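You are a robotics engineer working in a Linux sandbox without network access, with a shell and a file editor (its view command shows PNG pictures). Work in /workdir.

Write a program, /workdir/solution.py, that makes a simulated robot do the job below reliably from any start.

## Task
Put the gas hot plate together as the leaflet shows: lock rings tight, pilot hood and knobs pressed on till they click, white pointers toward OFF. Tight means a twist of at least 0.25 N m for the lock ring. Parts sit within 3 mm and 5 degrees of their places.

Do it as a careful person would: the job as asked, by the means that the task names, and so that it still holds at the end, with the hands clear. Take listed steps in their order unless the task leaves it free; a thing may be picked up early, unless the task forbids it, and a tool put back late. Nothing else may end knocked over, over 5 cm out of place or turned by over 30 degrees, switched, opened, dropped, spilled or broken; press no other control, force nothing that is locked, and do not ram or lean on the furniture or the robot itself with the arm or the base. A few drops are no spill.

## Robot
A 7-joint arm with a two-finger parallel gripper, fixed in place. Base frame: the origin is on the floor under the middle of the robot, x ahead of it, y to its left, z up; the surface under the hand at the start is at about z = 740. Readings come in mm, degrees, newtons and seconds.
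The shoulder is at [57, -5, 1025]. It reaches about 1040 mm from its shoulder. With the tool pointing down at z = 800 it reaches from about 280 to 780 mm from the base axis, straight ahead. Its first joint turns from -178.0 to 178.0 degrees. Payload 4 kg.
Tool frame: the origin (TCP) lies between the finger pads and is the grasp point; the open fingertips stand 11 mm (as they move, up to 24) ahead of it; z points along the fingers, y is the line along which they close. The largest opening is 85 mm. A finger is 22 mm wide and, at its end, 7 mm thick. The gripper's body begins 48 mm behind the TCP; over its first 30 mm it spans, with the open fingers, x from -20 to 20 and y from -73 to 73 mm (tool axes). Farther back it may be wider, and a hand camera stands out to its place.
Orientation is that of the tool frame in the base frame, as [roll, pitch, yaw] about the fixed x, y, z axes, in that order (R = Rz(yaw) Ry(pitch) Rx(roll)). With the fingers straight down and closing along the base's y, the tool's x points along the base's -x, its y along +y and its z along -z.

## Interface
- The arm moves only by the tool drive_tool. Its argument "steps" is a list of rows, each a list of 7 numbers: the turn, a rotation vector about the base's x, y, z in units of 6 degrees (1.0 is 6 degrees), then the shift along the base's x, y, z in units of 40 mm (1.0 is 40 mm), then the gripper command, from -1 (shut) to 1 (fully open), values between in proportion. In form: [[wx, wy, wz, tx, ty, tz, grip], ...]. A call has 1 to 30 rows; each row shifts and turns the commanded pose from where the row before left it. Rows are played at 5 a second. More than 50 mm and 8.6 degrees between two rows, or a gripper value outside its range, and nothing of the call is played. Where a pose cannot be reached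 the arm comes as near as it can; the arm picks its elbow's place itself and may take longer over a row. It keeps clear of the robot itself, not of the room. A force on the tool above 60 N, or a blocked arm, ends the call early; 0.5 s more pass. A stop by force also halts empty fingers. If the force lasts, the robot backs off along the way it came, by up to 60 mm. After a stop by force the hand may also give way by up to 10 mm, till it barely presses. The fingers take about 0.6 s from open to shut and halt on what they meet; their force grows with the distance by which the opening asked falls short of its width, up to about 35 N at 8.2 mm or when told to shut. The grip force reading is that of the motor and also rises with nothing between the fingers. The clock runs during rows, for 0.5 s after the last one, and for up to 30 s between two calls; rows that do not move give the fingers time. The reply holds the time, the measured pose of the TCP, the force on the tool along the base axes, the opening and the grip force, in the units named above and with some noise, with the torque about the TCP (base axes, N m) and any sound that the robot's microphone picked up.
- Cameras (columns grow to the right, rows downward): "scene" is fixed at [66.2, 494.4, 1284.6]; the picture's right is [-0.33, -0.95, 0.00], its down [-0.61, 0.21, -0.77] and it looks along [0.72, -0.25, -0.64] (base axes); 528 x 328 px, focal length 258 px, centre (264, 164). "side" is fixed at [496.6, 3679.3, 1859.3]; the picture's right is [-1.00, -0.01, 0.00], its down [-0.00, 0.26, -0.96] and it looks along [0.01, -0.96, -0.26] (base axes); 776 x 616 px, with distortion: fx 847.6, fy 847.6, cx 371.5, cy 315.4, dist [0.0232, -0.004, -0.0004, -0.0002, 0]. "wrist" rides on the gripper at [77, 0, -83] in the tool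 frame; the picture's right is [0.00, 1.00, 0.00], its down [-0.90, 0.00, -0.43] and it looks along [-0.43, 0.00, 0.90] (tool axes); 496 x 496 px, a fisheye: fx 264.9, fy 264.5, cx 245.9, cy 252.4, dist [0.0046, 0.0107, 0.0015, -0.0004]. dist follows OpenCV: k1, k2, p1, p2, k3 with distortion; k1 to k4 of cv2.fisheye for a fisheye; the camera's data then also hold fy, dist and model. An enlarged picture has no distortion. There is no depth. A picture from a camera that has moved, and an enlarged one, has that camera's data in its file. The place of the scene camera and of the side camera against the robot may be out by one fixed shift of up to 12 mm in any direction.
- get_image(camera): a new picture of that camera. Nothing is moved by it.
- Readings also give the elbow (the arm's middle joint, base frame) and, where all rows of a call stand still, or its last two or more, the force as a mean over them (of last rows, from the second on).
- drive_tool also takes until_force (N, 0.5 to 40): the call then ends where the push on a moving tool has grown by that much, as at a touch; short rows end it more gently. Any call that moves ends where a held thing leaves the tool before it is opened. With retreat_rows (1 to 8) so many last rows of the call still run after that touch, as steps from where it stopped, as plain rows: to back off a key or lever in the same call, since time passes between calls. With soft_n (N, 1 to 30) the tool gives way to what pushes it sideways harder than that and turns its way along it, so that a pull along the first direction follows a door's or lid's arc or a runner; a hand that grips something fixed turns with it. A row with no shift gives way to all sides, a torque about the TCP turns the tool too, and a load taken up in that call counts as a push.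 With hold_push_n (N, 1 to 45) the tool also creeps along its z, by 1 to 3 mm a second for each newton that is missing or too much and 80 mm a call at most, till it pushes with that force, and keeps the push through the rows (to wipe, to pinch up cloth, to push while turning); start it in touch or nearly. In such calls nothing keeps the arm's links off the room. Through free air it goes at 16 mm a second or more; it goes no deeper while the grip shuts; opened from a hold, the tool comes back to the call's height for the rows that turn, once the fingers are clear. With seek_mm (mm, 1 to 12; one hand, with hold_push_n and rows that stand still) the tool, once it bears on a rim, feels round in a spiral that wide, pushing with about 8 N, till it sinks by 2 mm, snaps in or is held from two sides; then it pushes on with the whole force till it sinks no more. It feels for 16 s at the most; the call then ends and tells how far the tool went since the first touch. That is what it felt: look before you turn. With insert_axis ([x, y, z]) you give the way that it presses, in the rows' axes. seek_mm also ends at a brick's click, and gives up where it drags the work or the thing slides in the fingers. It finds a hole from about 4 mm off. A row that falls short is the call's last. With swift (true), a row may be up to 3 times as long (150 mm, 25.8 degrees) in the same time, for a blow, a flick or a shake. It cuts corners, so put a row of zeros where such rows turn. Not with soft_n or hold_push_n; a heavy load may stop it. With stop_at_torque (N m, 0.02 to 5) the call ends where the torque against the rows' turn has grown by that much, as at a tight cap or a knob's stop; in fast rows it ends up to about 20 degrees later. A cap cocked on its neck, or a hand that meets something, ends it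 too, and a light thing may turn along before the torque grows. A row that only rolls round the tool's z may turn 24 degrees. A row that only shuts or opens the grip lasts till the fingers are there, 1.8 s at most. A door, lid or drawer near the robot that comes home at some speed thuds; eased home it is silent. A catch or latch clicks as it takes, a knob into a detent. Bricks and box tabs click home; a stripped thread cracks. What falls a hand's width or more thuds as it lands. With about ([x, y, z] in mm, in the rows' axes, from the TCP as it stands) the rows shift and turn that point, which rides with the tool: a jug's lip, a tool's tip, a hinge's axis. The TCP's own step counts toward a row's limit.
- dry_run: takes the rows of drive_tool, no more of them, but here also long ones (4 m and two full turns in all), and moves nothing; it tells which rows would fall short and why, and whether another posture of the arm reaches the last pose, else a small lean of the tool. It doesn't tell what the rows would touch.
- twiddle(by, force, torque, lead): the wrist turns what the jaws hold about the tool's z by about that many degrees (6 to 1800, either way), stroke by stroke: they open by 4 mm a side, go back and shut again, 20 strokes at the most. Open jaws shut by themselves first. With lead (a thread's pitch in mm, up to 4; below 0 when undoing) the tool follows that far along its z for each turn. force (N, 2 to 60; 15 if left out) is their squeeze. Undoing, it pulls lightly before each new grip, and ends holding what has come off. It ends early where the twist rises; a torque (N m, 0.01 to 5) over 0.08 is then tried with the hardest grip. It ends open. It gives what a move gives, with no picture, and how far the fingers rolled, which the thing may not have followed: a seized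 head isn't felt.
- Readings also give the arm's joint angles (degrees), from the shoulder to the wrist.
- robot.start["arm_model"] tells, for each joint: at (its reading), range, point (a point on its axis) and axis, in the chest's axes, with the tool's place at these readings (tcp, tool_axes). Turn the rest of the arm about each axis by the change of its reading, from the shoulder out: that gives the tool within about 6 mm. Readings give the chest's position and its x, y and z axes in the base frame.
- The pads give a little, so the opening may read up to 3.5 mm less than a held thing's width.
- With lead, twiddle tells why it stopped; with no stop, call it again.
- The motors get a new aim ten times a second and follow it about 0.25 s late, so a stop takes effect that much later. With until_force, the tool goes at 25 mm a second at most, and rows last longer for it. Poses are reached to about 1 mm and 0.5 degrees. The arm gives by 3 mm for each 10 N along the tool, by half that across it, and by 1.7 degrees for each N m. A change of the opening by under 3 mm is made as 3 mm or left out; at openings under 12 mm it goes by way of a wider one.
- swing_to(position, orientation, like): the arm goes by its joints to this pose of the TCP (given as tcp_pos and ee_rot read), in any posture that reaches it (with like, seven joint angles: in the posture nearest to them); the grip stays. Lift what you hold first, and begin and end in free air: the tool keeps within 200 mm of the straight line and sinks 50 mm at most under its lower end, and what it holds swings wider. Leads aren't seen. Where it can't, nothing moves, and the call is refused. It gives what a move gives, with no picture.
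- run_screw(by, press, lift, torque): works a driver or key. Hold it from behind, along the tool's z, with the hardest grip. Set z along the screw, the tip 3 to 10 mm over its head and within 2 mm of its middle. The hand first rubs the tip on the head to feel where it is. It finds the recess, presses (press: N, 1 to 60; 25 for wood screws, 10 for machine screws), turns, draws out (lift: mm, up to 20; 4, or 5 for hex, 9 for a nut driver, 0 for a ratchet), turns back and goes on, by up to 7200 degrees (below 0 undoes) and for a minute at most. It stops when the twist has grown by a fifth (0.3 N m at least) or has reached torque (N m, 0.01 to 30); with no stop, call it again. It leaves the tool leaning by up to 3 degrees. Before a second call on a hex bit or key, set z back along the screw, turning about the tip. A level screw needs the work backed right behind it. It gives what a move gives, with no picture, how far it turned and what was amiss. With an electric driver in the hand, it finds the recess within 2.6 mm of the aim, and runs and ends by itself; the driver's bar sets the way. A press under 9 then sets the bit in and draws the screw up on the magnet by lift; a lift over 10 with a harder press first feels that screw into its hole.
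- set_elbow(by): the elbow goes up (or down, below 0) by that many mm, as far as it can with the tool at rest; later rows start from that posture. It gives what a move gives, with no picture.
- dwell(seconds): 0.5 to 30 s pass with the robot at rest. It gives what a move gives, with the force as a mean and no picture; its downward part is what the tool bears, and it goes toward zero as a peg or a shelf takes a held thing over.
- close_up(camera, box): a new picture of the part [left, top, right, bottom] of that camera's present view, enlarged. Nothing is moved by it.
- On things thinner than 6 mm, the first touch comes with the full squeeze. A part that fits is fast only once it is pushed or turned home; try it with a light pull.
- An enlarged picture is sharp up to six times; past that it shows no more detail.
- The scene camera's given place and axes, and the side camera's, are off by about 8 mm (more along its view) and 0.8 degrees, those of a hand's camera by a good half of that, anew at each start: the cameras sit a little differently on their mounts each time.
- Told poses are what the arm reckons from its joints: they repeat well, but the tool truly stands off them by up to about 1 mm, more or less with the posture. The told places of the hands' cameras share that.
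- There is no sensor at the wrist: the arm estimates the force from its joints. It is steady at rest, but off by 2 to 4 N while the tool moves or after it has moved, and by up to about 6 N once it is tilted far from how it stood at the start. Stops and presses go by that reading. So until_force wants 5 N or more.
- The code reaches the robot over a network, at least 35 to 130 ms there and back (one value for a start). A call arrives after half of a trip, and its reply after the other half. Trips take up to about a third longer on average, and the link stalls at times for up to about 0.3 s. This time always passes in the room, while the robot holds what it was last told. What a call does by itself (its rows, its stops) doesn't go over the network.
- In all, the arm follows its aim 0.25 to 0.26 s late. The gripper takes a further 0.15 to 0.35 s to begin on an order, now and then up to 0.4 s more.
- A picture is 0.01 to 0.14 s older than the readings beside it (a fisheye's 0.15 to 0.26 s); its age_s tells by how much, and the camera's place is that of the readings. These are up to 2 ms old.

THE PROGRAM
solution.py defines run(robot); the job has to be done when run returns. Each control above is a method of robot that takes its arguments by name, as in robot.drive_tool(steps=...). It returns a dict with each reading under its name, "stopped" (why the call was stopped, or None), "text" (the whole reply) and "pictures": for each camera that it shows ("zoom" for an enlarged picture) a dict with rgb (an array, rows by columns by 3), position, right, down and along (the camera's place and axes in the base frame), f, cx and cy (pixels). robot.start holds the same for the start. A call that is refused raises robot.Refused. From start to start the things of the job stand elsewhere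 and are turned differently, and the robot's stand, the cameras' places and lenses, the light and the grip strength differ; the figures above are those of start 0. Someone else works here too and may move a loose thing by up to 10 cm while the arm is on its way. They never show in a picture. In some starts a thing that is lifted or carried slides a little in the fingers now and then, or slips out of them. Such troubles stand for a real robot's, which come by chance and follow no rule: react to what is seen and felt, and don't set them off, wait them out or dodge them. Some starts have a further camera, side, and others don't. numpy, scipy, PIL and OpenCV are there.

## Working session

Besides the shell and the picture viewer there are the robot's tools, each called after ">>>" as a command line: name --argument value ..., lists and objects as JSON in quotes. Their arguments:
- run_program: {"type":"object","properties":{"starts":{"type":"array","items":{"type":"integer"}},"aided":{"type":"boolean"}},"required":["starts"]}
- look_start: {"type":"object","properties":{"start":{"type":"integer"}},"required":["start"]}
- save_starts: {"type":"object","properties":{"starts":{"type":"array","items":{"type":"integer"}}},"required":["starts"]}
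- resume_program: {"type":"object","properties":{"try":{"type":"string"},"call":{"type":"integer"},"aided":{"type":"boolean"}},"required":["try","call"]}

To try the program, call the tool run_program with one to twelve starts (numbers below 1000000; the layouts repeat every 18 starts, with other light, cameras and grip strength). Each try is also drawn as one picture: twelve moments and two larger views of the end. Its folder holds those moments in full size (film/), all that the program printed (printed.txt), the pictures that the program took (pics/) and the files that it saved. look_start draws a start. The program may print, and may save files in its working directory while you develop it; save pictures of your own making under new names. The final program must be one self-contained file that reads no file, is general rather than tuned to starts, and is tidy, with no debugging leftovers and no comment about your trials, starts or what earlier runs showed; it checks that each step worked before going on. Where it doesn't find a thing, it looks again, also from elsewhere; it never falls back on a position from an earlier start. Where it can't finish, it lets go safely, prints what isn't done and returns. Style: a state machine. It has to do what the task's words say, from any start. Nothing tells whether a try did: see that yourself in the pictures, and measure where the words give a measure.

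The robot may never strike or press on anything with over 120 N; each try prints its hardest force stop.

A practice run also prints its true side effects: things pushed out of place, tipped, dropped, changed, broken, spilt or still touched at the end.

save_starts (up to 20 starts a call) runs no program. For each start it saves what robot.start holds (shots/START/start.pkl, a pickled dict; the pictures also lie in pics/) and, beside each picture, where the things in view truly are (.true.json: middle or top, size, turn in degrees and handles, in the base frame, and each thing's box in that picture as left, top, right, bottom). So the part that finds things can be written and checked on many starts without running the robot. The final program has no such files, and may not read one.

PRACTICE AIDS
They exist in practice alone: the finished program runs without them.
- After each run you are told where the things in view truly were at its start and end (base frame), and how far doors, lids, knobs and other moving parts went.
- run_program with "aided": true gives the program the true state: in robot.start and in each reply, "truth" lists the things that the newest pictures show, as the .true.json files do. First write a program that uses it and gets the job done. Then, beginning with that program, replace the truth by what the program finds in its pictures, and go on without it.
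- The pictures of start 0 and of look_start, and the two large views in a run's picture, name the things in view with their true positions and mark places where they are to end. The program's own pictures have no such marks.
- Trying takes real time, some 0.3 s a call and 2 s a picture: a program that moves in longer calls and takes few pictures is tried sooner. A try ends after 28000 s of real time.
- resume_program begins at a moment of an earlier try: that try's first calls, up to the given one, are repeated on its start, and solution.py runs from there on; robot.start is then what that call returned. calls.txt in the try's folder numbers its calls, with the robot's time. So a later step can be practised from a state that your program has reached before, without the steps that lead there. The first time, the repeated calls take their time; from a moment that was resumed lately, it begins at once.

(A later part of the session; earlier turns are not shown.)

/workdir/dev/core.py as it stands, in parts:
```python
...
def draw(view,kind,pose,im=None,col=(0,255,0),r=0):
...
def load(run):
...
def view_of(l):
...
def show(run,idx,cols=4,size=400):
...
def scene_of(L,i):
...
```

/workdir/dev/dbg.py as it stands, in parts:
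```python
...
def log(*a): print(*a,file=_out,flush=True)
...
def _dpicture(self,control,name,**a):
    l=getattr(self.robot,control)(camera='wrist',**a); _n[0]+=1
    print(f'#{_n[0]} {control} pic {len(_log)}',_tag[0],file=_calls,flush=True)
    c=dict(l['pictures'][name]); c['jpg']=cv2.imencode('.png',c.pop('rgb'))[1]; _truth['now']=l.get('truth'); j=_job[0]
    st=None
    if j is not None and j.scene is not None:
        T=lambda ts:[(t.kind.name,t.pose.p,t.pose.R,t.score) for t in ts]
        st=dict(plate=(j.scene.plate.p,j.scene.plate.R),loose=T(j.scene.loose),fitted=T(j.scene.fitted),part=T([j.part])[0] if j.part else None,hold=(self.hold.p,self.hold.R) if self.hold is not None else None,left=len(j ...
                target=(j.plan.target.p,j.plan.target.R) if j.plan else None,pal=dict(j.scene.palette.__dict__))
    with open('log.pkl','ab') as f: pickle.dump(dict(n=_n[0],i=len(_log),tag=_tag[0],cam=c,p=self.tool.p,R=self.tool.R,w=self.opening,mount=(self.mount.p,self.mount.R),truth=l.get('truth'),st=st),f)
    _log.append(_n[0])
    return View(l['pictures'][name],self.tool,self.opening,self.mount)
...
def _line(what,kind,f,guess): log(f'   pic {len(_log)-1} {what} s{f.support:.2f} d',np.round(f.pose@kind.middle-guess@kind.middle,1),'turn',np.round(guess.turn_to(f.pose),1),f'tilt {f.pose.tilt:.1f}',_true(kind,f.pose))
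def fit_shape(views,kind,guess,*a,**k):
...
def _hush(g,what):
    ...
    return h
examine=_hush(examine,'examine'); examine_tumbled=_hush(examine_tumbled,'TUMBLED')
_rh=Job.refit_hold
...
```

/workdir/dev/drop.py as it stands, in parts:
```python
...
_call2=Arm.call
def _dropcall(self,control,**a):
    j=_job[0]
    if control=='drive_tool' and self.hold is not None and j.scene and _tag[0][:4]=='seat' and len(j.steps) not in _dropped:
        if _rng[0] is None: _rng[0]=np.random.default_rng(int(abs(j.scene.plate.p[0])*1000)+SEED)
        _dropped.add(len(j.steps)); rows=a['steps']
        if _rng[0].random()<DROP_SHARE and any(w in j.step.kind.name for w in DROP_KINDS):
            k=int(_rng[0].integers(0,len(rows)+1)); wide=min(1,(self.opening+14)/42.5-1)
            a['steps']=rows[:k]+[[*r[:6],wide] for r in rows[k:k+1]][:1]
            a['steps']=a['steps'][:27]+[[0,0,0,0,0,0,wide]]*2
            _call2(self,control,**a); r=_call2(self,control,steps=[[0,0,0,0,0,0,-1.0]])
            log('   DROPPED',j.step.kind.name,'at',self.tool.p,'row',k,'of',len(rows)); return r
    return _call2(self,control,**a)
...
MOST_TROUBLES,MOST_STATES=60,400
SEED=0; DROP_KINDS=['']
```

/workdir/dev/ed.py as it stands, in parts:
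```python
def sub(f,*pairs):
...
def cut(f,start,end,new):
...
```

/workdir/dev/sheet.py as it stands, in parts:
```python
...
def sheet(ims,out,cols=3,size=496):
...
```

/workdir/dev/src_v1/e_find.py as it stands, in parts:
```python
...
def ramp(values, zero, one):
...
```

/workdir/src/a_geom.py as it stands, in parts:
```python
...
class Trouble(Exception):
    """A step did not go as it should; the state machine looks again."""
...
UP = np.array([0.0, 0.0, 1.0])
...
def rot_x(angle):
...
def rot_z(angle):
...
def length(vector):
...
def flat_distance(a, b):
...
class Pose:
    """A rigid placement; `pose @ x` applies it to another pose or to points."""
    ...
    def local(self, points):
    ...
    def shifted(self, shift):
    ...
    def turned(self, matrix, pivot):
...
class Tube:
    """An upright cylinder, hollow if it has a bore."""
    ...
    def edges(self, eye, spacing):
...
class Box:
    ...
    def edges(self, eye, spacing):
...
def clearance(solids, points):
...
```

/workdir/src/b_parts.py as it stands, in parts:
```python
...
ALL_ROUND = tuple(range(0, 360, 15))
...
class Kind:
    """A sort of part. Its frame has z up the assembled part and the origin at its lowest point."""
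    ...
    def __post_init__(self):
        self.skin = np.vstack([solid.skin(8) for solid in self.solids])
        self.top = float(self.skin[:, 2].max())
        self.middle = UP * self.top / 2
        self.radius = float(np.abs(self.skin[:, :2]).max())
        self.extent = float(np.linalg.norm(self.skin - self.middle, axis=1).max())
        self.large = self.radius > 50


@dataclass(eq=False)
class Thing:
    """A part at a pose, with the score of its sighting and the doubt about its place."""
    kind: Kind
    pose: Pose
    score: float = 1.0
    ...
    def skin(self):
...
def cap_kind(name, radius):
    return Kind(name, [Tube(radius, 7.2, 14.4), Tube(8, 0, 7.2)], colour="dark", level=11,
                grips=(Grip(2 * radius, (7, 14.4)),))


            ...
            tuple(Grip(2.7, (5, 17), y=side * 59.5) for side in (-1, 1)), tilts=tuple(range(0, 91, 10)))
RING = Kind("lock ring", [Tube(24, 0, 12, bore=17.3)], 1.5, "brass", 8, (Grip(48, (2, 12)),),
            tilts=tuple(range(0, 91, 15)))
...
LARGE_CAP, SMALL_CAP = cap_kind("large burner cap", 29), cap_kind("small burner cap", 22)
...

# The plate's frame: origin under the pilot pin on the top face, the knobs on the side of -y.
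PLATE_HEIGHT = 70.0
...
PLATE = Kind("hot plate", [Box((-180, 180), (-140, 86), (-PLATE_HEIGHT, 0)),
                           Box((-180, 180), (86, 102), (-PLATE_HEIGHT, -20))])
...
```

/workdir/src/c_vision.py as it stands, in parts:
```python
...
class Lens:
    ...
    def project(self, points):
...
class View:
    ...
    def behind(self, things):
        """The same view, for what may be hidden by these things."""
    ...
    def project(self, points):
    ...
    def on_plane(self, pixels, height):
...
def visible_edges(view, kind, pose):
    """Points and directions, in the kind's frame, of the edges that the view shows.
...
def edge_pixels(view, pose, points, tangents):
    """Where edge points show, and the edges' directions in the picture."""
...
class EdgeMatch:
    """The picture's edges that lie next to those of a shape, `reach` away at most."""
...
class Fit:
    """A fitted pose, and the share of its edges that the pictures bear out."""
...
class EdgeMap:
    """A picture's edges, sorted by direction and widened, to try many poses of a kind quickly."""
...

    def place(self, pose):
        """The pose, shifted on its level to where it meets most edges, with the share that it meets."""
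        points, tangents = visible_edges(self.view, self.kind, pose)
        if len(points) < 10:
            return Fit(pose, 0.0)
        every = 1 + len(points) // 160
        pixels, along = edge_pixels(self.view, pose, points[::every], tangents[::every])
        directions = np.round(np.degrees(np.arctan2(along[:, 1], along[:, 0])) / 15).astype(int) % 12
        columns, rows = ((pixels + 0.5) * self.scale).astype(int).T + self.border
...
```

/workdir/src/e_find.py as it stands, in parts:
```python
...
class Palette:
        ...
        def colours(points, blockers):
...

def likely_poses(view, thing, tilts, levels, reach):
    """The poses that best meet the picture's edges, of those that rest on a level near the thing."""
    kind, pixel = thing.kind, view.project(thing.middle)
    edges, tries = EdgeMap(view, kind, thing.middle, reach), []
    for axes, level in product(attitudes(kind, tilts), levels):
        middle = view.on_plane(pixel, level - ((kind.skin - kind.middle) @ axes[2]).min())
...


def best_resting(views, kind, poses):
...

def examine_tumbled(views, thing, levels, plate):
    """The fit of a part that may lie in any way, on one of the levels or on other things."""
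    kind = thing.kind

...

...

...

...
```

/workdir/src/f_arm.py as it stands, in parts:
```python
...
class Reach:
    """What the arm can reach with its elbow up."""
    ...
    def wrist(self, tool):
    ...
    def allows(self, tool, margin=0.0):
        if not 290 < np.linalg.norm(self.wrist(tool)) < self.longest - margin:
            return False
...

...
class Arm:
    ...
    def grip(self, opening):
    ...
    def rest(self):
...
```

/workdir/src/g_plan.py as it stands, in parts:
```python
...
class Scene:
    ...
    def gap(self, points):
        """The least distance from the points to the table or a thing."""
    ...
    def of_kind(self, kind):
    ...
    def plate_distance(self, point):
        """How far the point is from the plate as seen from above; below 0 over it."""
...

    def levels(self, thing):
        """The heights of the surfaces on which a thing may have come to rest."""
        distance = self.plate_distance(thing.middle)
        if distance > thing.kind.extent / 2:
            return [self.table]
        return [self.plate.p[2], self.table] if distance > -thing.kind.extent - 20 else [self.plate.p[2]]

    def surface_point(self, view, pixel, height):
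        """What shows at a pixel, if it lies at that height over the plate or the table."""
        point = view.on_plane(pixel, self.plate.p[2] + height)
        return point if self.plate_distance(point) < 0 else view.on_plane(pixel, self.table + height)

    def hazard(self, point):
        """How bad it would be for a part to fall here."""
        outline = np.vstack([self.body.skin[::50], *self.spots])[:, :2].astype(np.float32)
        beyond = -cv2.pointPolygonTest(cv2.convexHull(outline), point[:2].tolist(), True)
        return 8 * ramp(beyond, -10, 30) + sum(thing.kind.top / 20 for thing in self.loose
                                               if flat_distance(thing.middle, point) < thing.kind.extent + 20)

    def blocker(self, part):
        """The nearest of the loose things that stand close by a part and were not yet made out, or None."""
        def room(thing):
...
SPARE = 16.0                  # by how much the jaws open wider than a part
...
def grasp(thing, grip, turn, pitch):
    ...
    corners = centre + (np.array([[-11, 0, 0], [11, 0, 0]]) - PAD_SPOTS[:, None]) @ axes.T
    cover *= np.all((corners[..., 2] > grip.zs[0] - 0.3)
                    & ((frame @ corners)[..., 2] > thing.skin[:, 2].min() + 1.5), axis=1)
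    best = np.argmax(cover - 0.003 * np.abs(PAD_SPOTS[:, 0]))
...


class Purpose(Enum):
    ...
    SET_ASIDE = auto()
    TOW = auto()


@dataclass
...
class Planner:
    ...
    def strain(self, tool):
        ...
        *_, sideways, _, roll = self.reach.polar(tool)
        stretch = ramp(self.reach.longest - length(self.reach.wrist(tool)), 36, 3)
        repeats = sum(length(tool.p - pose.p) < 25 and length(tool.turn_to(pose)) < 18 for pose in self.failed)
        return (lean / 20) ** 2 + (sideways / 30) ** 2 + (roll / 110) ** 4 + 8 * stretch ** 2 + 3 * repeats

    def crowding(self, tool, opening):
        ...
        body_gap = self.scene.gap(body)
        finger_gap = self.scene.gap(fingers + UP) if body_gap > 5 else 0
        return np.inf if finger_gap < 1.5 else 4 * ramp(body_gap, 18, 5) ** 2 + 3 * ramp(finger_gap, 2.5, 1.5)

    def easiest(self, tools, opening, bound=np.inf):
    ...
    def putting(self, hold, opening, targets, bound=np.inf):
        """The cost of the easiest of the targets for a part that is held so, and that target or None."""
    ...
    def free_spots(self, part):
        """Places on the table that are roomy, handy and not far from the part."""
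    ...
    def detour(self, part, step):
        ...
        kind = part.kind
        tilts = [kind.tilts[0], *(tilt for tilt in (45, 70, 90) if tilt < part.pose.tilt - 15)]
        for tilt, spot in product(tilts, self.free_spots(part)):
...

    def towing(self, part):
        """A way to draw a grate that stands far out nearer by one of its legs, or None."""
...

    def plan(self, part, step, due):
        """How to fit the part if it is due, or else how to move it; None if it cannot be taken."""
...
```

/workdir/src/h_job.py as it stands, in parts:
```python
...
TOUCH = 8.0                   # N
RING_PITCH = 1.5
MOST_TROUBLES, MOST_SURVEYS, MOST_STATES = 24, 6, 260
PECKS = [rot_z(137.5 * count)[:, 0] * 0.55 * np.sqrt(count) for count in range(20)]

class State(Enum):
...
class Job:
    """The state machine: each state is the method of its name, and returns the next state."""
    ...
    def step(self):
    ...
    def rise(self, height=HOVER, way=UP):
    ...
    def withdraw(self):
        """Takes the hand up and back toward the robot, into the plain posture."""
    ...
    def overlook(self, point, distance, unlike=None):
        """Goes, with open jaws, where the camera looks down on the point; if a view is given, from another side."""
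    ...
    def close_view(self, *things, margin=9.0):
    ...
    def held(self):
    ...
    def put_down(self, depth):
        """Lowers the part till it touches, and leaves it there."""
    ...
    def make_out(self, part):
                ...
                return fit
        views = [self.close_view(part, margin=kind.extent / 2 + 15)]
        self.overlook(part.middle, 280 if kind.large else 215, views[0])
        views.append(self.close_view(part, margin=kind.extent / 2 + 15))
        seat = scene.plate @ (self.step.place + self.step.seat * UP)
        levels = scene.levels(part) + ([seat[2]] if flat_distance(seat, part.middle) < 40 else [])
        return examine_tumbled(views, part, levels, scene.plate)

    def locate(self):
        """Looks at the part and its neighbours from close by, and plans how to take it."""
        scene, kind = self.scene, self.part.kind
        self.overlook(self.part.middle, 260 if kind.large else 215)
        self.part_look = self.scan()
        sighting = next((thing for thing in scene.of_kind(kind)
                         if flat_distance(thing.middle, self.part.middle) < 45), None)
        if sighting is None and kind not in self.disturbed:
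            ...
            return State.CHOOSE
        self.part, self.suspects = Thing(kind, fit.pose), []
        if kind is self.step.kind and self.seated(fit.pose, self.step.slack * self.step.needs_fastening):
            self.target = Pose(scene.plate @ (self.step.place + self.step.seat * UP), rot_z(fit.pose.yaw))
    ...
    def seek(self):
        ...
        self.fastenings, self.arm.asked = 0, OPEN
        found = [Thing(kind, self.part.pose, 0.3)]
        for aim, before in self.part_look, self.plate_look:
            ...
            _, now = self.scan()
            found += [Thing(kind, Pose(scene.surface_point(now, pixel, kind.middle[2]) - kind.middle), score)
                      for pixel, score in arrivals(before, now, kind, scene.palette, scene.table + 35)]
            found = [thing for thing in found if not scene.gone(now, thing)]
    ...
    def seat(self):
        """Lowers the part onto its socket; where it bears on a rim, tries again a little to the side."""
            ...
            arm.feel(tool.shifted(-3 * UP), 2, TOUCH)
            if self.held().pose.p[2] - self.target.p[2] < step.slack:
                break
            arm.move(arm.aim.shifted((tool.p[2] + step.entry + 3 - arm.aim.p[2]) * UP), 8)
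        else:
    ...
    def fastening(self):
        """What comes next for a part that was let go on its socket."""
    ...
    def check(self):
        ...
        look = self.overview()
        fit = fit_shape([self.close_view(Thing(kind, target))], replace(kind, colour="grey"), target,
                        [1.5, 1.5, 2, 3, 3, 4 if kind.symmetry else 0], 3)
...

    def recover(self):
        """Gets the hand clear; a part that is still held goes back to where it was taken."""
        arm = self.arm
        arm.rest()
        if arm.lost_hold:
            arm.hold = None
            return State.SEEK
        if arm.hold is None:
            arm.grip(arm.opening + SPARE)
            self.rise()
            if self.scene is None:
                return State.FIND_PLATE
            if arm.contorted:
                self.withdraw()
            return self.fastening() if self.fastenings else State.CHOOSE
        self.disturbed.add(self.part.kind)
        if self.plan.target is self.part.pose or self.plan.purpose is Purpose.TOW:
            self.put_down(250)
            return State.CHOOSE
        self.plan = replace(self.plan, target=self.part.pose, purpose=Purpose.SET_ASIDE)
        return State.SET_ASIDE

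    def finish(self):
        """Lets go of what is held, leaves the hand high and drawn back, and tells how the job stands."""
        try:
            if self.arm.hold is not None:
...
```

View /tmp/s.png

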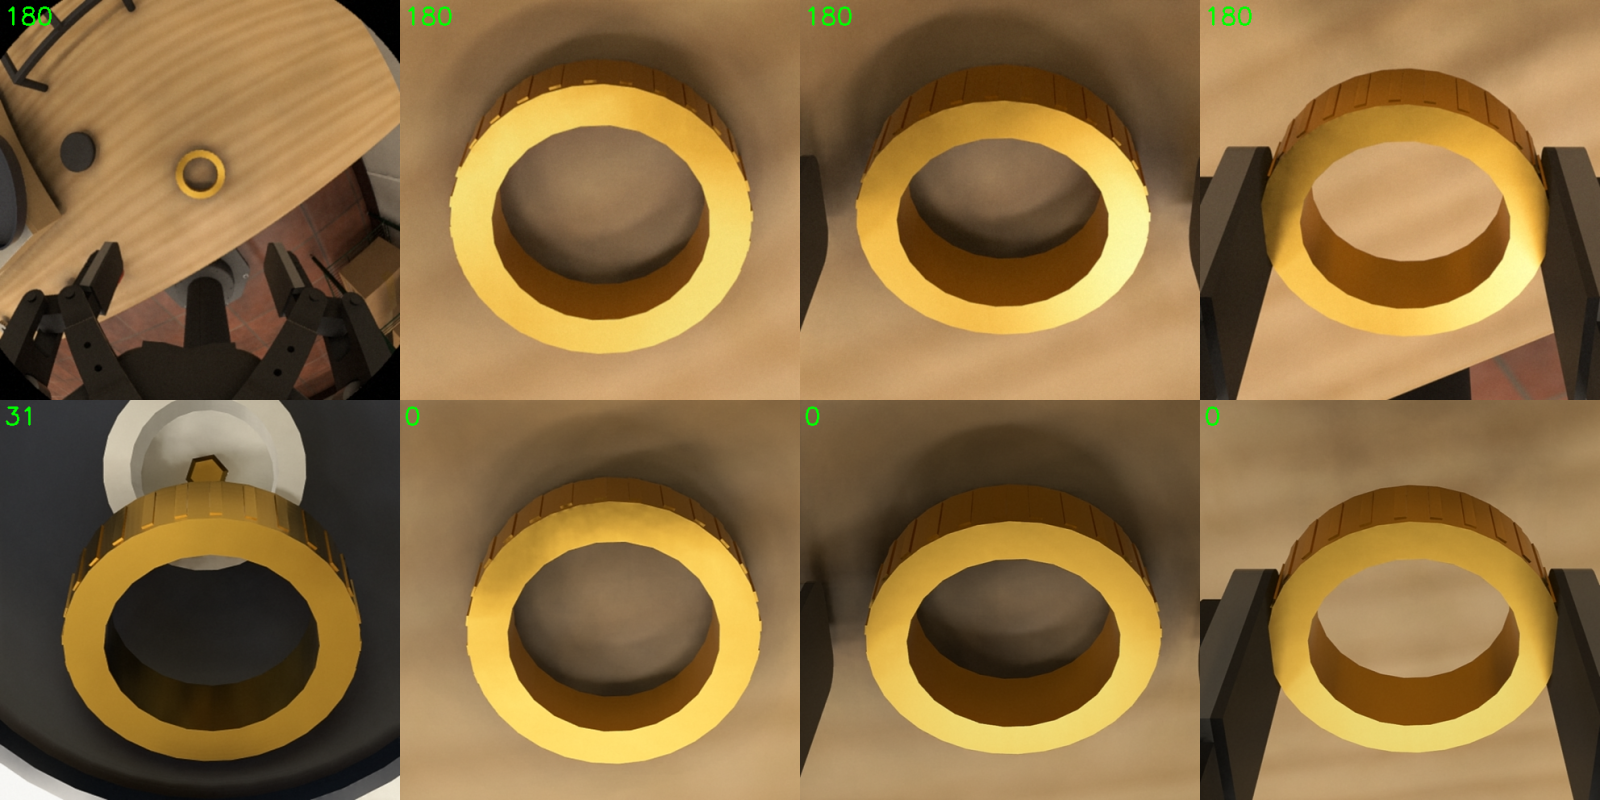

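```bash
cd /workdir; grep -E "^#103[0-6] " runs/018_start20/trace.txt | cut -c1-250; grep -h -A6 "^SEAT lock ring" runs/01[0-8]*/out.txt | grep -o "above seat.*" | awk '$3<12{printf "%s ", $3}'; echo; python3 - <<'E'
import pickle
m=pickle.load(open('/workdir/shots/0/start.pkl','rb'))['arm_model']; print(m['range'])
import sys; sys.path.insert(0,'/workdir/dev')
from core import *
r=Reach(pickle.load(open('/workdir/shots/0/start.pkl','rb'))); print(r.upper,r.fore,r.hand,r.shoulder)
for s in (240,255,290): print(s,np.degrees(np.arccos((s*s-r.upper**2-r.fore**2)/(2*r.upper*r.fore))))
E
sed -n '/DROPPED lock ring/,/GIVEUP/p' runs/018_start27/out.txt | cut -c1-200 | sed -n '1,26p'
```

```text
#1030 close_up pic 302 pick head
#1031 drive_tool 12  2045.7 [608.3, 29.2, 856.8] [179.1, -0.6, 4.1] F [0.4, -1.6, -0.7] T [0.21, 0.02, -0.01] w 55.9 0.0 q [-21.2, 51.8, -48.5, 79.7, 41.1, 66.2, -28.7]
#1032 drive_tool 1  2046.9 [610.2, 27.2, 864.7] [178.4, -1.1, 4.0] F [1.1, -4.1, 9.7] T [-0.06, 0.02, 0.13] w 15.1 36.0 q [-21.0, 51.0, -48.4, 79.4, 41.3, 66.7, -28.9]
#1033 dwell   2048.0 [610.2, 27.7, 864.8] [178.5, -1.2, 4.0] F [1.1, -3.6, 9.5] T [-0.01, 0.01, 0.15] w 15.1 35.9 q [-21.0, 51.0, -48.4, 79.4, 41.2, 66.7, -28.9]
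#1034 drive_tool 12  2051.2 [520.3, 186.4, 809.0] [179.4, 0.2, 15.1] F [1.0, -2.2, -2.0] T [0.44, 0.13, 0.02] w 12.0 36.3 q [-5.3, 51.8, -48.3, 92.9, 45.2, 57.0, -43.4]
#1035 dwell   2052.2 [520.6, 186.2, 809.0] [179.4, 0.3, 15.0] F [0.9, -2.2, -2.1] T [0.43, 0.11, 0.02] w 12.0 36.3 q [-5.3, 51.8, -48.3, 92.8, 45.1, 57.1, -43.4]
#1036 drive_tool 30 {'until_force': 5} 2054.2 [520.7, 185.8, 799.1] [179.4, 0.2, 15.0] F [0.4, -2.1, 0.2] T [0.39, 0.05, 0.16] w 12.0 36.3 stopped in row 7: the force on the tool changed by as much as was asked q [-4.9, 52.6, -47.5, 93.2, 45.8, 55.8,
5.0 5.0 4.6 9.8 4.9 4.4 4.8 5.0 4.7 4.7 5.0 4.6 4.7 4.7 4.8 4.9 4.8 4.9 5.0 5.3 4.8 -2.8 
[[-175.0, 175.0], [-126.0, 126.0], [-175.0, 175.0], [2.0, 145.0], [-175.0, 175.0], [-117.0, 117.0], [-175.0, 175.0]]
420.81679052199286 314.44772830862496 309.50003231017735 [  60.      0.09 1024.7 ]
240 145.59925254740295
255 142.8493314592613
290 136.4666675022566
   DROPPED lock ring at [725.5 233.3 879. ] row 17 of 21
   TROUBLE the part has slipped from the fingers | #317 drive_tool 1  493.9 [725.5, 233.3, 879.0] [-179.4, -10.6, 25.6] F [-0.7, 0.1, 1.9] T [-0.1, -0.03, 0.05] w 0.0 34.7
RECOVER lock ring #317 t=493.9
SEEK lock ring #318 t=494.9
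   suspects [(array([720., 238., 816.]), 1.84)] [([718.0, 231.0, 836.0], 7), ([671.0, -397.0, 746.0], 0)]
LOCATE lock ring #325 t=507.8
   pic 87 TUMBLED s0.39 d [-2.8 -8.4 15.7] turn [-6.4 14.3 51. ] tilt 15.1 err [-1.2 -1.8 -3.8] true yaw 66.0 tilt 7 foot 826.0
LOCATE lock ring #333 t=518.6
   pic 90 TUMBLED s0.98 d [-0.2  0.8  0.4] turn [-0.  0.  0.] tilt 0.0 err [-0.2 -0.7  0.9] true yaw -170.0 tilt 0 foot 740.0
   plan FIT0  1.1 w48 (6,-8,35) (1,-10,7)
PICK lock ring #341 t=533.8
   pic 91 ring s0.91 d [ 0.2 -0.  -0.1] turn [-0. -0.  0.] tilt 0.0 err [-0.1 -0.7  0.8] true yaw -170.0 tilt 0 foot 740.0
   pic 92 ring s0.94 d [-0.1  0.1 -0.1] turn [ 0. -0.  0.] tilt 0.0 err [-0.1 -0.6  0.7] true yaw -170.0 tilt 0 foot 740.0
   pic 93 hold s0.98 d [-0.2  0.1  0.5] turn [ 0.3 -0.1  0. ] tilt 0.0 err [-0.2 -1.   0.8] true yaw -170.0 tilt 0 foot 784.0
SEAT lock ring #352 t=550.2
   pic 94 hold s0.96 d [ 0.  -0.1  0.1] turn [-0. -0.  0.] tilt 0.2 err [-0.3 -0.5  0.9] true yaw -147.0 tilt 0 foot 857.0
   pic 94 post s0.80 d [-0.5 -0.1 -0. ] turn [0. 0. 0.] tilt 0.0 
   TROUBLE the arm fell short | #358 dwell   562.4 [750.4, 204.6, 867.5] [179.8, -10.1, 23.2] F [-1.4, -2.0, 10.3] T [0.0, 0.34, -0.01] w 46.7 41.2
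RECOVER lock ring #358 t=562.4
SET_ASIDE lock ring #358 t=562.4
   TROUBLE the arm fell short | #360 dwell   564.9 [749.7, 205.4, 870.7] [179.6, -9.9, 23.2] F [-0.6, -0.9, 0.5] T [-0.03, 0.02, -0.08] w 46.7 41.2
RECOVER lock ring #360 t=564.9
   feel True left [  0.2   0.5 247. ] F [-0.5, 0.4, 1.8] above seat 103.3
LOCATE lock ring #363 t=569.5
   pic 97 TUMBLED s0.30 d [-25.9  29.4 -18. ] turn [-5.7  2.9 79.5] tilt 5.9 err [-0.8  0.7 -3.9] true yaw 68.0 tilt 7 foot 826.0
SURVEY lock ring #372 t=578.4
```

```bash
cd /workdir; cat > /tmp/e.py <<'E'
import sys; sys.path.insert(0,'/workdir/dev')
from ed import *
cut('c_vision.py','    def place(self, pose):',None,'''    def cells(self, pose, moves):
        """Where in the layers some of the shape's edge points fall, for each of the moves; None if few show."""
        points, tangents = visible_edges(self.view, self.kind, pose)
        if len(points) < 10:
            return None
        every = 1 + len(points) // 160
        _, along = edge_pixels(self.view, pose, points[::every], tangents[::every])
        directions = np.round(np.degrees(np.arctan2(along[:, 1], along[:, 0])) / 15).astype(int) % 12
        pixels = self.view.project((pose @ points[::every])[:, None] + moves)
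        columns, rows = np.moveaxis(((pixels + 0.5) * self.scale).astype(int), -1, 0) + self.border
        return np.ravel_multi_index((directions[:, None], rows, columns), self.layers.shape, mode="clip")

    def scores(self, pose, moves):
        """The share of the shape's edges that meet the picture's, for each of the moves."""
        cells = self.cells(pose, moves)
        return np.zeros(len(moves)) if cells is None else self.layers.take(cells).mean(0)

    def place(self, pose):
        """The pose, shifted on its level to where it meets most edges, with the share that it meets."""
        cells = self.cells(pose, np.zeros((1, 3)))
        if cells is None:
            return Fit(pose, 0.0)
        scores = self.layers.take(cells + self.shifts @ [1, self.layers.shape[2]], mode="clip").mean(0)
        middle = pose @ self.kind.middle
        pixel = self.view.project(middle) + self.shifts[scores.argmax()] / self.scale
        return Fit(pose.shifted(self.view.on_plane(pixel, middle[2]) - middle), float(scores.max()))


''')
cut('e_find.py','def examine_tumbled',None,'''def sunk(kind, pose, plate):
    """From 0 to 1, how far a pose is ruled out by the plate's body."""
    return ramp(np.mean(clearance(PLATE.solids, plate.local(pose @ kind.skin)) < -2), 0.04, 0.25)


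def ranged(views, kind, poses):
    """Poses that suit the first view, each moved along its line of sight to suit the others; the best first."""
    maps, fits = [EdgeMap(view, kind, poses[0] @ kind.middle, 2) for view in views], []
    for pose in poses:
        sight = pose @ kind.middle - views[0].camera.p
        moves = np.outer(np.linspace(-24, 24, 41), sight / length(sight))
        scores = sum(edges.scores(pose, moves) for edges in maps)
        fits.append(Fit(pose.shifted(moves[scores.argmax()]), scores.max()))
    return [fit.pose for fit in sorted(fits, key=lambda fit: -fit.support)]


def examine_tumbled(views, kind, likely, levels, plate):
    """The fit of a part that may lie in any way, on one of the levels or on other things."""
    def free_fit(pose, reach):
        return fit_shape(views, kind, pose, [reach, reach, reach, 8, 8, 8], reach)

    def merit(fit):
        height = min((fit.pose @ kind.skin)[:, 2].min() - np.array(levels), key=abs)
        return (fit.support - 0.06 * ramp(abs(height), 1.5, 5) - 0.6 * sunk(kind, fit.pose, plate)
                - 0.6 * ramp(min(levels) - (fit.pose @ kind.skin)[:, 2].min(), 2, 10))

    poses = ranged(views, kind, likely[:80])[:20]
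    poses += [pose.turned(pose.R @ rot_x(180) @ pose.R.T, pose @ (kind.level * UP)) for pose in poses[:6]
              if 180 in kind.tilts]
    fits = sorted((free_fit(pose, 2 + kind.extent / 10) for pose in poses), key=merit)
    best = max((free_fit(fit.pose, 2) for fit in fits[-8:]), key=merit)
    for tilt in {kind.tilts[0], 0, 180} & set(kind.tilts):
        resting = [pose for pose in likely if abs(pose.tilt - tilt) < 1][:4]
        if resting and merit(fit := best_resting(views, kind, resting)) + 0.04 > merit(best):
            best = replace(fit, support=fit.support + 0.04)
    return replace(best, support=merit(best))


''')
cut('g_plan.py','    def levels(self, thing):','    def hazard','''    def levels(self, thing):
        """The heights of the surfaces on which a thing may have come to rest."""
        distance, reach = self.plate_distance(thing.middle), thing.kind.extent + thing.doubt
        levels = [level for level, near in ((self.table, distance > -reach - 10), (self.plate.p[2], distance < reach))
                  if near]
        for other in self.fitted:
            top = other.skin[:, 2].max()
            if (flat_distance(other.middle, thing.middle) < other.kind.radius + reach
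                    and all(abs(top - level) > 15 for level in levels)):
                levels.append(top)
        return levels

    def suspect(self, view, pixel, kind, score):
        """A part that shows at a pixel; near the plate's edge it is in doubt on which level it lies."""
        places = [view.on_plane(pixel, level + kind.middle[2]) for level in (self.plate.p[2], self.table)]
        distance = self.plate_distance(places[0])
        if abs(distance) < kind.radius / 2 + 5:
            return Thing(kind, Pose(np.mean(places, axis=0) - kind.middle), score, 35)
        return Thing(kind, Pose(places[int(distance > 0)] - kind.middle), score, 12)

''')
sub('g_plan.py',
'''    cover *= np.all((corners[..., 2] > grip.zs[0] - 0.3)
''','''    cover *= np.all(((corners[..., 2] > grip.zs[0] - 0.3) | (abs(pitch) > 90))
''',
'''        stretch = ramp(self.reach.longest - length(self.reach.wrist(tool)), 36, 3)
''','''        span = length(self.reach.wrist(tool))
        stretch = ramp(self.reach.longest - span, 36, 3) + ramp(span, 310, 250)
''',
'''        finger_gap = self.scene.gap(fingers + UP) if body_gap > 5 else 0
        return np.inf if finger_gap < 1.5 else 4 * ramp(body_gap, 18, 5) ** 2 + 3 * ramp(finger_gap, 2.5, 1.5)
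''','''        finger_gap = self.scene.gap(fingers + UP) if body_gap > 2 else 0
        if finger_gap < 1.1:
            return np.inf
        return 4 * ramp(body_gap, 18, 5) ** 2 + 12 * ramp(body_gap, 5, 2) + 4 * ramp(finger_gap, 2.5, 1.1)
''',
'''    TOW = auto()
''','''    TOW = auto()
    GIVE_BACK = auto()
''',
'for tilt in (45, 70, 90) if','for tilt in (45, 65, 75, 90) if',
'''    def towing(self, part):''','''    def free_place(self, part, hold, opening):
        """Where a held part can be put down as it hangs, or None."""
        axes = [rot_z(yaw) @ part.pose.R for yaw in ALL_ROUND]
        height = part.middle[2] - part.skin[:, 2].min()
        for spot in self.free_spots(part):
            _, target = self.putting(hold, opening, [Pose(spot + height * UP, R) @ Pose(-part.kind.middle) for R in axes])
            if target:
                return target
        return None

    def towing(self, part):''')
sub('f_arm.py','if not 290 < np','if not 255 < np')
sub('b_parts.py','''# The plate's frame''','''RING_TURNED = Pose(RING.top * UP, rot_x(180))

# The plate's frame''')
cut('h_job.py','        views = [self.close_view(part, margin=kind.extent / 2 + 15)]','    def locate','''        seat = scene.plate @ (self.step.place + self.step.seat * UP)
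        levels = scene.levels(part) + ([seat[2]] if flat_distance(seat, part.middle) < 30 else [])
        first = self.close_view(part, margin=kind.extent / 2 + 10 + part.doubt)
        likely = sorted(likely_poses(first, part, kind.tilts, levels, kind.extent + part.doubt),
                        key=lambda pose: sunk(kind, pose, scene.plate) > 0.9)
        part = Thing(kind, likely[0])
        self.overlook(part.middle, 280 if kind.large else 215, first)
        second = self.close_view(part, margin=kind.extent / 2 + 20)
        return examine_tumbled([first, second], kind, likely, levels, scene.plate)

''')
sub('h_job.py',
'''            found += [Thing(kind, Pose(scene.surface_point(now, pixel, kind.middle[2]) - kind.middle), score)
''','''            found += [scene.suspect(now, pixel, kind, score)
''',
'found = [Thing(kind, self.part.pose, 0.3)]','found = [Thing(kind, self.part.pose, 0.3, 12)]',
'''        self.part, self.suspects = Thing(kind, fit.pose), []
''','''        if kind is RING and self.part.pose.tilt > 150 and fit.pose.tilt < 30:
            fit.pose = fit.pose @ RING_TURNED
        self.part, self.suspects = Thing(kind, fit.pose), []
''',
'''            if self.held().pose.p[2] - self.target.p[2] < step.slack:
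                break
''','''            height = self.held().pose.p[2] - self.target.p[2]
            if step.kind is RING and height < THREAD_START:
                arm.hold, self.part.pose = arm.hold @ RING_TURNED, self.part.pose @ RING_TURNED
                raise Trouble("the ring is the wrong way up for its thread")
            if height < step.slack:
                break
''',
'RING_PITCH = 1.5\n','RING_PITCH = 1.5\nTHREAD_START = 2.5            # a ring that sinks nearer than this to its seat has not met the thread\n')
cut('h_job.py','    def recover(self):','    def finish(self):','''    def recover(self):
        """Gets the hand clear; a part that is still held goes back onto the table."""
        arm = self.arm
        arm.rest()
        if arm.lost_hold:
            arm.hold = None
            return State.SEEK
        if arm.hold is None:
            arm.grip(arm.opening + SPARE)
            self.rise()
            if self.scene is None:
                return State.FIND_PLATE
            if arm.contorted:
                self.withdraw()
            return self.fastening() if self.fastenings else State.CHOOSE
        self.disturbed.add(self.part.kind)
        if self.plan.purpose in (Purpose.TOW, Purpose.GIVE_BACK):
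            self.put_down(250)
            return State.LOCATE
        self.rise(30)
        target = self.planner.free_place(self.held(), arm.hold, arm.opening + SPARE) or self.part.pose
        self.plan = replace(self.plan, target=target, purpose=Purpose.GIVE_BACK)
        return State.SET_ASIDE

''')
cut('dev/dbg.py','examine=_hush(examine','_rh=Job','''examine=_hush(examine,'examine'); _et=examine_tumbled
def examine_tumbled(views,kind,likely,*a):
    _quiet[0]=1
    try: f=_et(views,kind,likely,*a)
    finally: _quiet[0]=0
    _line('TUMBLED',kind,f,likely[0]); return f
''')
sub('dev/dbg.py','>1800','>3000','part=T([j.part])[0] if j.part else None,','part=T([j.part])[0] if j.part else None,doubt=j.part.doubt if j.part else 0,')
E
python3 /tmp/e.py; dev/build.sh dbg.py
cat > dev/ttumb.py <<'E'
import sys,time,re; sys.path.insert(0,'/workdir/dev')
from core import *
from multiprocessing import Pool
cv2.setNumThreads(1)
if len(sys.argv)>2: exec(sys.argv[2])
def one(d):
    L=load(d); seen=[]; out=[]
    for m in re.finditer(r'pic (\d+) TUMBLED s(-?[\d.]+)',open(d+'/out.txt').read()):
        i=int(m[1]); a,b=L[i-1],L[i]; sc,reach=scene_of(L,i-1); n,p,R,s=a['st']['part']; k=KN[n]
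        th=Thing(k,Pose(p,R),1,a['st'].get('doubt',12))
        for t in sc.of_kind(k):
            if flat_distance(t.middle,th.middle)<45: th=t
        t=min([t for t in b['truth'] if t['name']==n],key=lambda t:length(th.middle-t['centre']),default=None)
        if t is None or flat_distance(th.middle,t['centre'])>k.extent+th.doubt+10 or seen.count(t['centre'])>1: continue
        seen.append(t['centre']); views=[view_of(l).behind([sc.body,*sc.fitted]) for l in (a,b)]
        t0=time.time(); levels=sc.levels(th)
        likely=sorted(likely_poses(views[0],th,k.tilts,levels,k.extent+th.doubt),key=lambda pose:sunk(k,pose,sc.plate)>.9)
        f=examine_tumbled(views,k,likely,levels,sc.plate); e=f.pose@k.middle-t['centre']; tl=f.pose.tilt
        if k is RING and (t['tilt']>90)!=(tl>90): tl=180-tl
        bad=length(e)>3.5 or abs(tl-t['tilt'])>6
        out.append((n,f.support,bad,time.time()-t0,f"{d[-11:]} {i} {n[-9:]} s{f.support:.2f} (was {m[2]}) {np.round(e,1)} {tl:.0f}/{t['tilt']} z{t['foot_top_z'][0]}",[draw(v,k,f.pose,r=2) for v in views] if bad or f.support<.5 else []))
    return out
if __name__=='__main__':
    R=sum(Pool(4).map(one,[d[:-8] for d in sorted(glob.glob('/workdir/runs/'+sys.argv[1]+'/log.pkl'))],1),[])
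    for r in R:
        if r[5]: print(r[4],'BAD'*int(r[2]))
    for n in KN:
        r=[x for x in R if x[0]==n and not x[2]]
        if r: print(n,len(r),'ok; supports',np.percentile([x[1] for x in r],[0,25,50]),'t',round(np.mean([x[3] for x in r])))
    ims=sum((r[5] for r in R),[])
    if ims: sheet(ims[:18],'/tmp/s.png',6,270)
E
nproc; time OMP_NUM_THREADS=1 python3 dev/ttumb.py '01[78]*'
```

```text
2
018_start20 64 drip bowl s0.11 (was 0.16) [ 43.8 -65.7  49.3] 80/0 z810.0 BAD
018_start20 335 urner cap s0.17 (was 0.28) [-14.5   9.4  19.1] 89/10 z736.0 BAD
018_start27 66 drip bowl s0.44 (was 0.47) [ 0.7 -5.5 -0.2] 62/66 z723.0 BAD
018_start27 319 urner cap s0.51 (was 0.51) [-0.8 -3.6 -5.2] 25/155 z807.0 BAD
pilot hood 5 ok; supports [0.61 0.65 0.82] t 17
drip bowl 11 ok; supports [0.6  0.73 0.77] t 10
lock ring 10 ok; supports [0.79 0.82 0.92] t 8
large burner head 3 ok; supports [0.8  0.83 0.85] t 10
small burner head 4 ok; supports [0.7  0.71 0.75] t 9
large burner cap 7 ok; supports [0.51 0.65 0.97] t 7
small burner cap 4 ok; supports [0.8  0.83 0.86] t 5
pan grate 2 ok; supports [0.89 0.92 0.95] t 84
real	2m52.741s
user	5m37.088s
sys	0m1.266s
```

View /tmp/s.png

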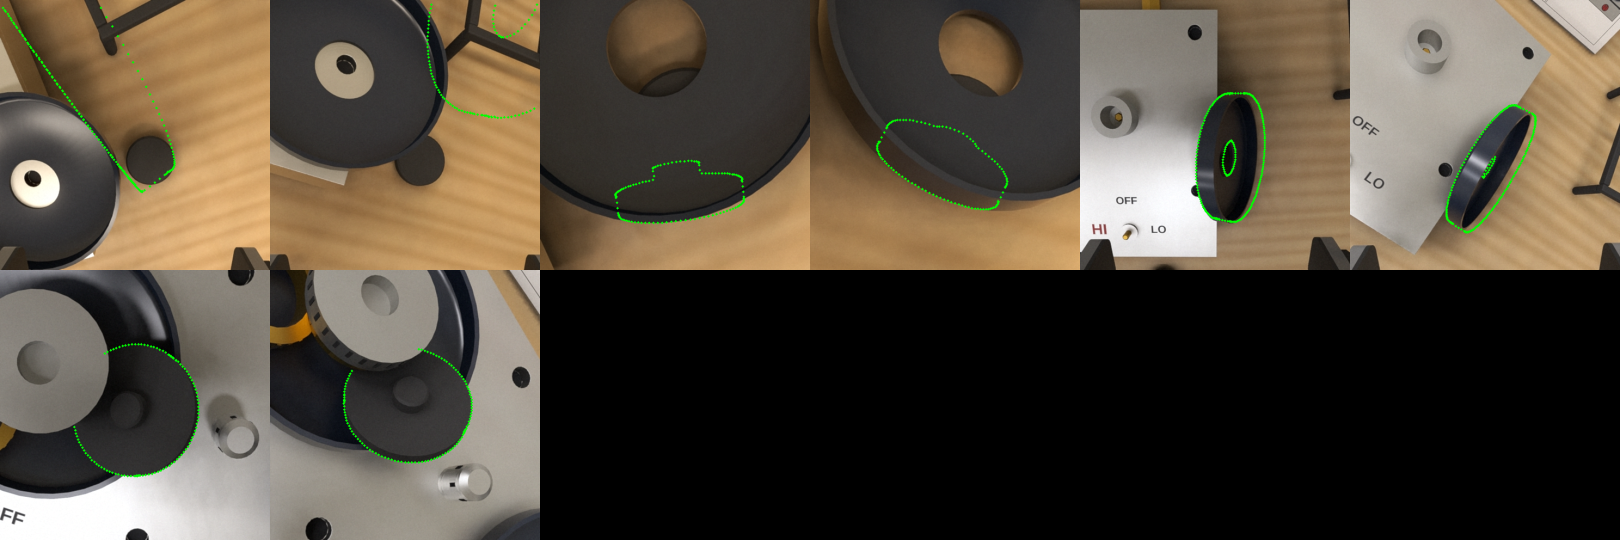

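```bash
cd /workdir; sed -i 's/Pool(4)/Pool(2)/; s/        if t is None or flat/        if t is None or not re.search(ONLY,n) or flat/; s/^cv2.setNumThreads(1)/cv2.setNumThreads(1); ONLY=""/' dev/ttumb.py; time OMP_NUM_THREADS=1 python3 dev/ttumb.py '01[78]*' "ONLY='cap|bowl'; LARGE_CAP.colour=SMALL_CAP.colour=BOWL.colour='grey'"
```

```text
018_start20 64 drip bowl s0.18 (was 0.16) [ 44.5 -64.4  53.8] 81/0 z810.0 BAD
018_start20 335 urner cap s0.20 (was 0.28) [-11.6  29.5  13.8] 74/10 z736.0 BAD
018_start27 316 urner cap s0.81 (was 0.51) [-0.8 -3.8 -5.2] 25/155 z807.0 BAD
018_start27 319 urner cap s0.86 (was 0.51) [-0.7 -3.8 -5.4] 24/155 z807.0 BAD
018_start27 329 urner cap s0.61 (was 0.51) [ 1.1  1.7 -6. ] 26/155 z812.0 BAD
drip bowl 12 ok; supports [0.6  0.87 0.91] t 5
large burner cap 5 ok; supports [0.68 0.84 0.86] t 4
small burner cap 4 ok; supports [0.62 0.72 0.76] t 4
real	1m30.963s
user	2m7.130s
sys	0m0.552s
```

```bash
cd /workdir; cat > /tmp/k.py <<'E'
import sys,re; sys.path.insert(0,'/workdir/dev')
from core import *
PEG=Kind('peg',[Tube(8,0,7.2)],0.7)
for d in sorted(glob.glob('/workdir/runs/018*/log.pkl')):
    d=d[:-8]; L=load(d); seen=[]
    for m in re.finditer(r'pic (\d+) TUMBLED s(-?[\d.]+)',open(d+'/out.txt').read()):
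        i=int(m[1]); a,b=L[i-1],L[i]; n,p,R,s=a['st']['part']; k=KN[n]
        if 'cap' not in n: continue
        sc,reach=scene_of(L,i-1); th=Thing(k,Pose(p,R),1,12)
        t=min([t for t in b['truth'] if t['name']==n],key=lambda t:length(th.middle-t['centre']),default=None)
        if t is None or seen.count(t['centre'])>1: continue
        seen.append(t['centre']); views=[view_of(l).behind([sc.body,*sc.fitted]) for l in (a,b)]
        g=replace(k,colour='grey'); levels=sc.levels(th)
        f=examine_tumbled(views,g,likely_poses(views[0],Thing(g,th.pose),k.tilts,levels,k.extent+12),levels,sc.plate); pose=f.pose
        if pose.tilt<90: pose=pose.turned(pose.R@rot_x(180)@pose.R.T,pose@(10.8*UP))
        pf=fit_shape(views,PEG,pose,[.7,.7,.7,1,1,0],1.2)
        st=np.concatenate([EdgeMatch(v,PEG,pf.pose,.5).strength for v in views])
        print(d[-2:],i,t['tilt'],round(f.pose.tilt),f'{f.support:.2f} peg {pf.support:.2f}',np.percentile(st,[25,50,75]),'lum',views[0].colours(pose@np.array([[15,0,7.2]])).mean().round())
E
python3 /tmp/k.py
```

```text
19 183 180 180 0.85 peg 0.36 [3.24 5.21 9.06] lum 47.0
19 186 180 180 0.86 peg 0.39 [3.26 6.11 8.84] lum 50.0
19 217 180 179 0.75 peg 0.34 [3.67 5.58 9.65] lum 48.0
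19 220 180 179 0.77 peg 0.38 [3.89 5.8  8.97] lum 45.0
20 321 0 1 0.93 peg 0.00 [0.65 0.9  1.43] lum 48.0
20 335 10 30 0.28 peg 0.02 [0.87 1.63 3.03] lum 82.0
27 316 155 25 0.81 peg 0.34 [ 2.67  5.8  10.24] lum 9.0
27 319 155 24 0.86 peg 0.34 [2.78 6.3  9.84] lum 9.0
27 329 155 9 0.65 peg 0.37 [ 2.15 14.3  35.53] lum 113.0
27 335 0 1 0.68 peg 0.00 [0.75 1.21 1.71] lum 59.0
27 345 0 0 0.95 peg 0.00 [0.72 1.18 1.7 ] lum 58.0
27 363 180 180 0.62 peg 0.32 [ 3.86  6.93 10.82] lum 45.0
27 366 180 180 0.79 peg 0.36 [ 2.86  6.45 10.07] lum 47.0
```

```bash
cd /workdir; cat > /tmp/e.py <<'E'
import sys; sys.path.insert(0,'/workdir/dev')
from ed import *
sub('b_parts.py',
'''        self.large = self.radius > 50
''','''        self.large = self.radius > 50

    def with_inner_edges(self):
        return replace(self, colour="grey")

    def turned_over(self, pose):
        return pose @ Pose(2 * self.level * UP, rot_x(180))
''',
'''RING_TURNED = Pose(RING.top * UP, rot_x(180))

''','''PEG = Kind("cap's peg", LARGE_CAP.solids[1:], 0.7)

''',
'1.5, "brass", 8,','1.5, "brass", 6,','colour="dark", level=11,','colour="dark", level=10.8,')
sub('e_find.py',
'''def examine_tumbled(views, kind, likely, levels, plate):
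    """The fit of a part that may lie in any way, on one of the levels or on other things."""
''','''def cap_side(views, kind, pose):
    """A cap's pose with that side up which the pictures show; its peg is faint and is looked for by itself."""
    upright, inverted = sorted((pose, kind.turned_over(pose)), key=lambda option: option.tilt)
    if upright.tilt > 55:
        return pose
    return inverted if fit_shape(views, PEG, inverted, [0.7, 0.7, 0.7, 1, 1, 0], 1.2).support > 0.15 else upright


def examine_tumbled(views, kind, likely, levels, plate):
    """The fit of a part that may lie in any way, on one of the levels or on other things."""
    is_cap, kind = kind in (LARGE_CAP, SMALL_CAP), kind.with_inner_edges()

''',
'''    poses += [pose.turned(pose.R @ rot_x(180) @ pose.R.T, pose @ (kind.level * UP)) for pose in poses[:6]
              if 180 in kind.tilts]
''','''    poses += [kind.turned_over(pose) for pose in poses[:6] if 180 in kind.tilts]
''',
'    return replace(best, support=merit(best))','    return Fit(cap_side(views, kind, best.pose) if is_cap else best.pose, merit(best))',
'''def likely_poses(view, thing, tilts, levels, reach):
    """The poses that best meet the picture's edges, of those that rest on a level near the thing."""
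    kind, pixel = thing.kind, view.project(thing.middle)
''','''def likely_poses(view, thing, tilts, levels, reach):
    """The poses that best meet the picture's edges, of those that rest on a level near the thing."""
    kind = thing.kind.with_inner_edges() if len(tilts) > 1 else thing.kind
    pixel = view.project(thing.middle)
''')
sub('h_job.py','fit.pose = fit.pose @ RING_TURNED','fit.pose = RING.turned_over(fit.pose)',
'arm.hold @ RING_TURNED, self.part.pose @ RING_TURNED','RING.turned_over(arm.hold), RING.turned_over(self.part.pose)',
'replace(kind, colour="grey"), target','kind.with_inner_edges(), target')
sub('dev/drop.py','steps=[[0,0,0,0,0,0,-1.0]])','steps=[[0,0,0,0,0,.4,wide],[0,0,0,0,0,.4,wide],[0,0,0,0,0,0,wide],[0,0,0,0,0,0,-1.0]]); r=_call2(self,"dwell",seconds=1.0)',
"SEED=0; DROP_KINDS=['']","""SEED=1; DROP_KINDS=['']; FLIP_FIRST=True
_locate=Job.locate
def _dlocate(self):
    if FLIP_FIRST and len(self.steps)==10 and 10 not in _dropped and self.part.kind is RING:
        _dropped.add(10); self.part=Thing(RING,RING.turned_over(self.part.pose),.9,3); log('   DROPPED flipring at')
    return _locate(self)
Job.locate=_dlocate""")
E
python3 /tmp/e.py; dev/build.sh dbg.py drop.py; time OMP_NUM_THREADS=1 python3 dev/ttumb.py '01[78]*' "ONLY='cap|grate'"
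```

```text
018_start20 335 urner cap s0.20 (was 0.28) [-11.6  29.5  13.8] 74/10 z736.0 BAD
large burner cap 8 ok; supports [0.61 0.78 0.85] t 4
small burner cap 4 ok; supports [0.62 0.72 0.76] t 4
pan grate 2 ok; supports [0.87 0.88 0.89] t 35
real	1m10.405s
user	2m4.219s
sys	0m1.047s
```

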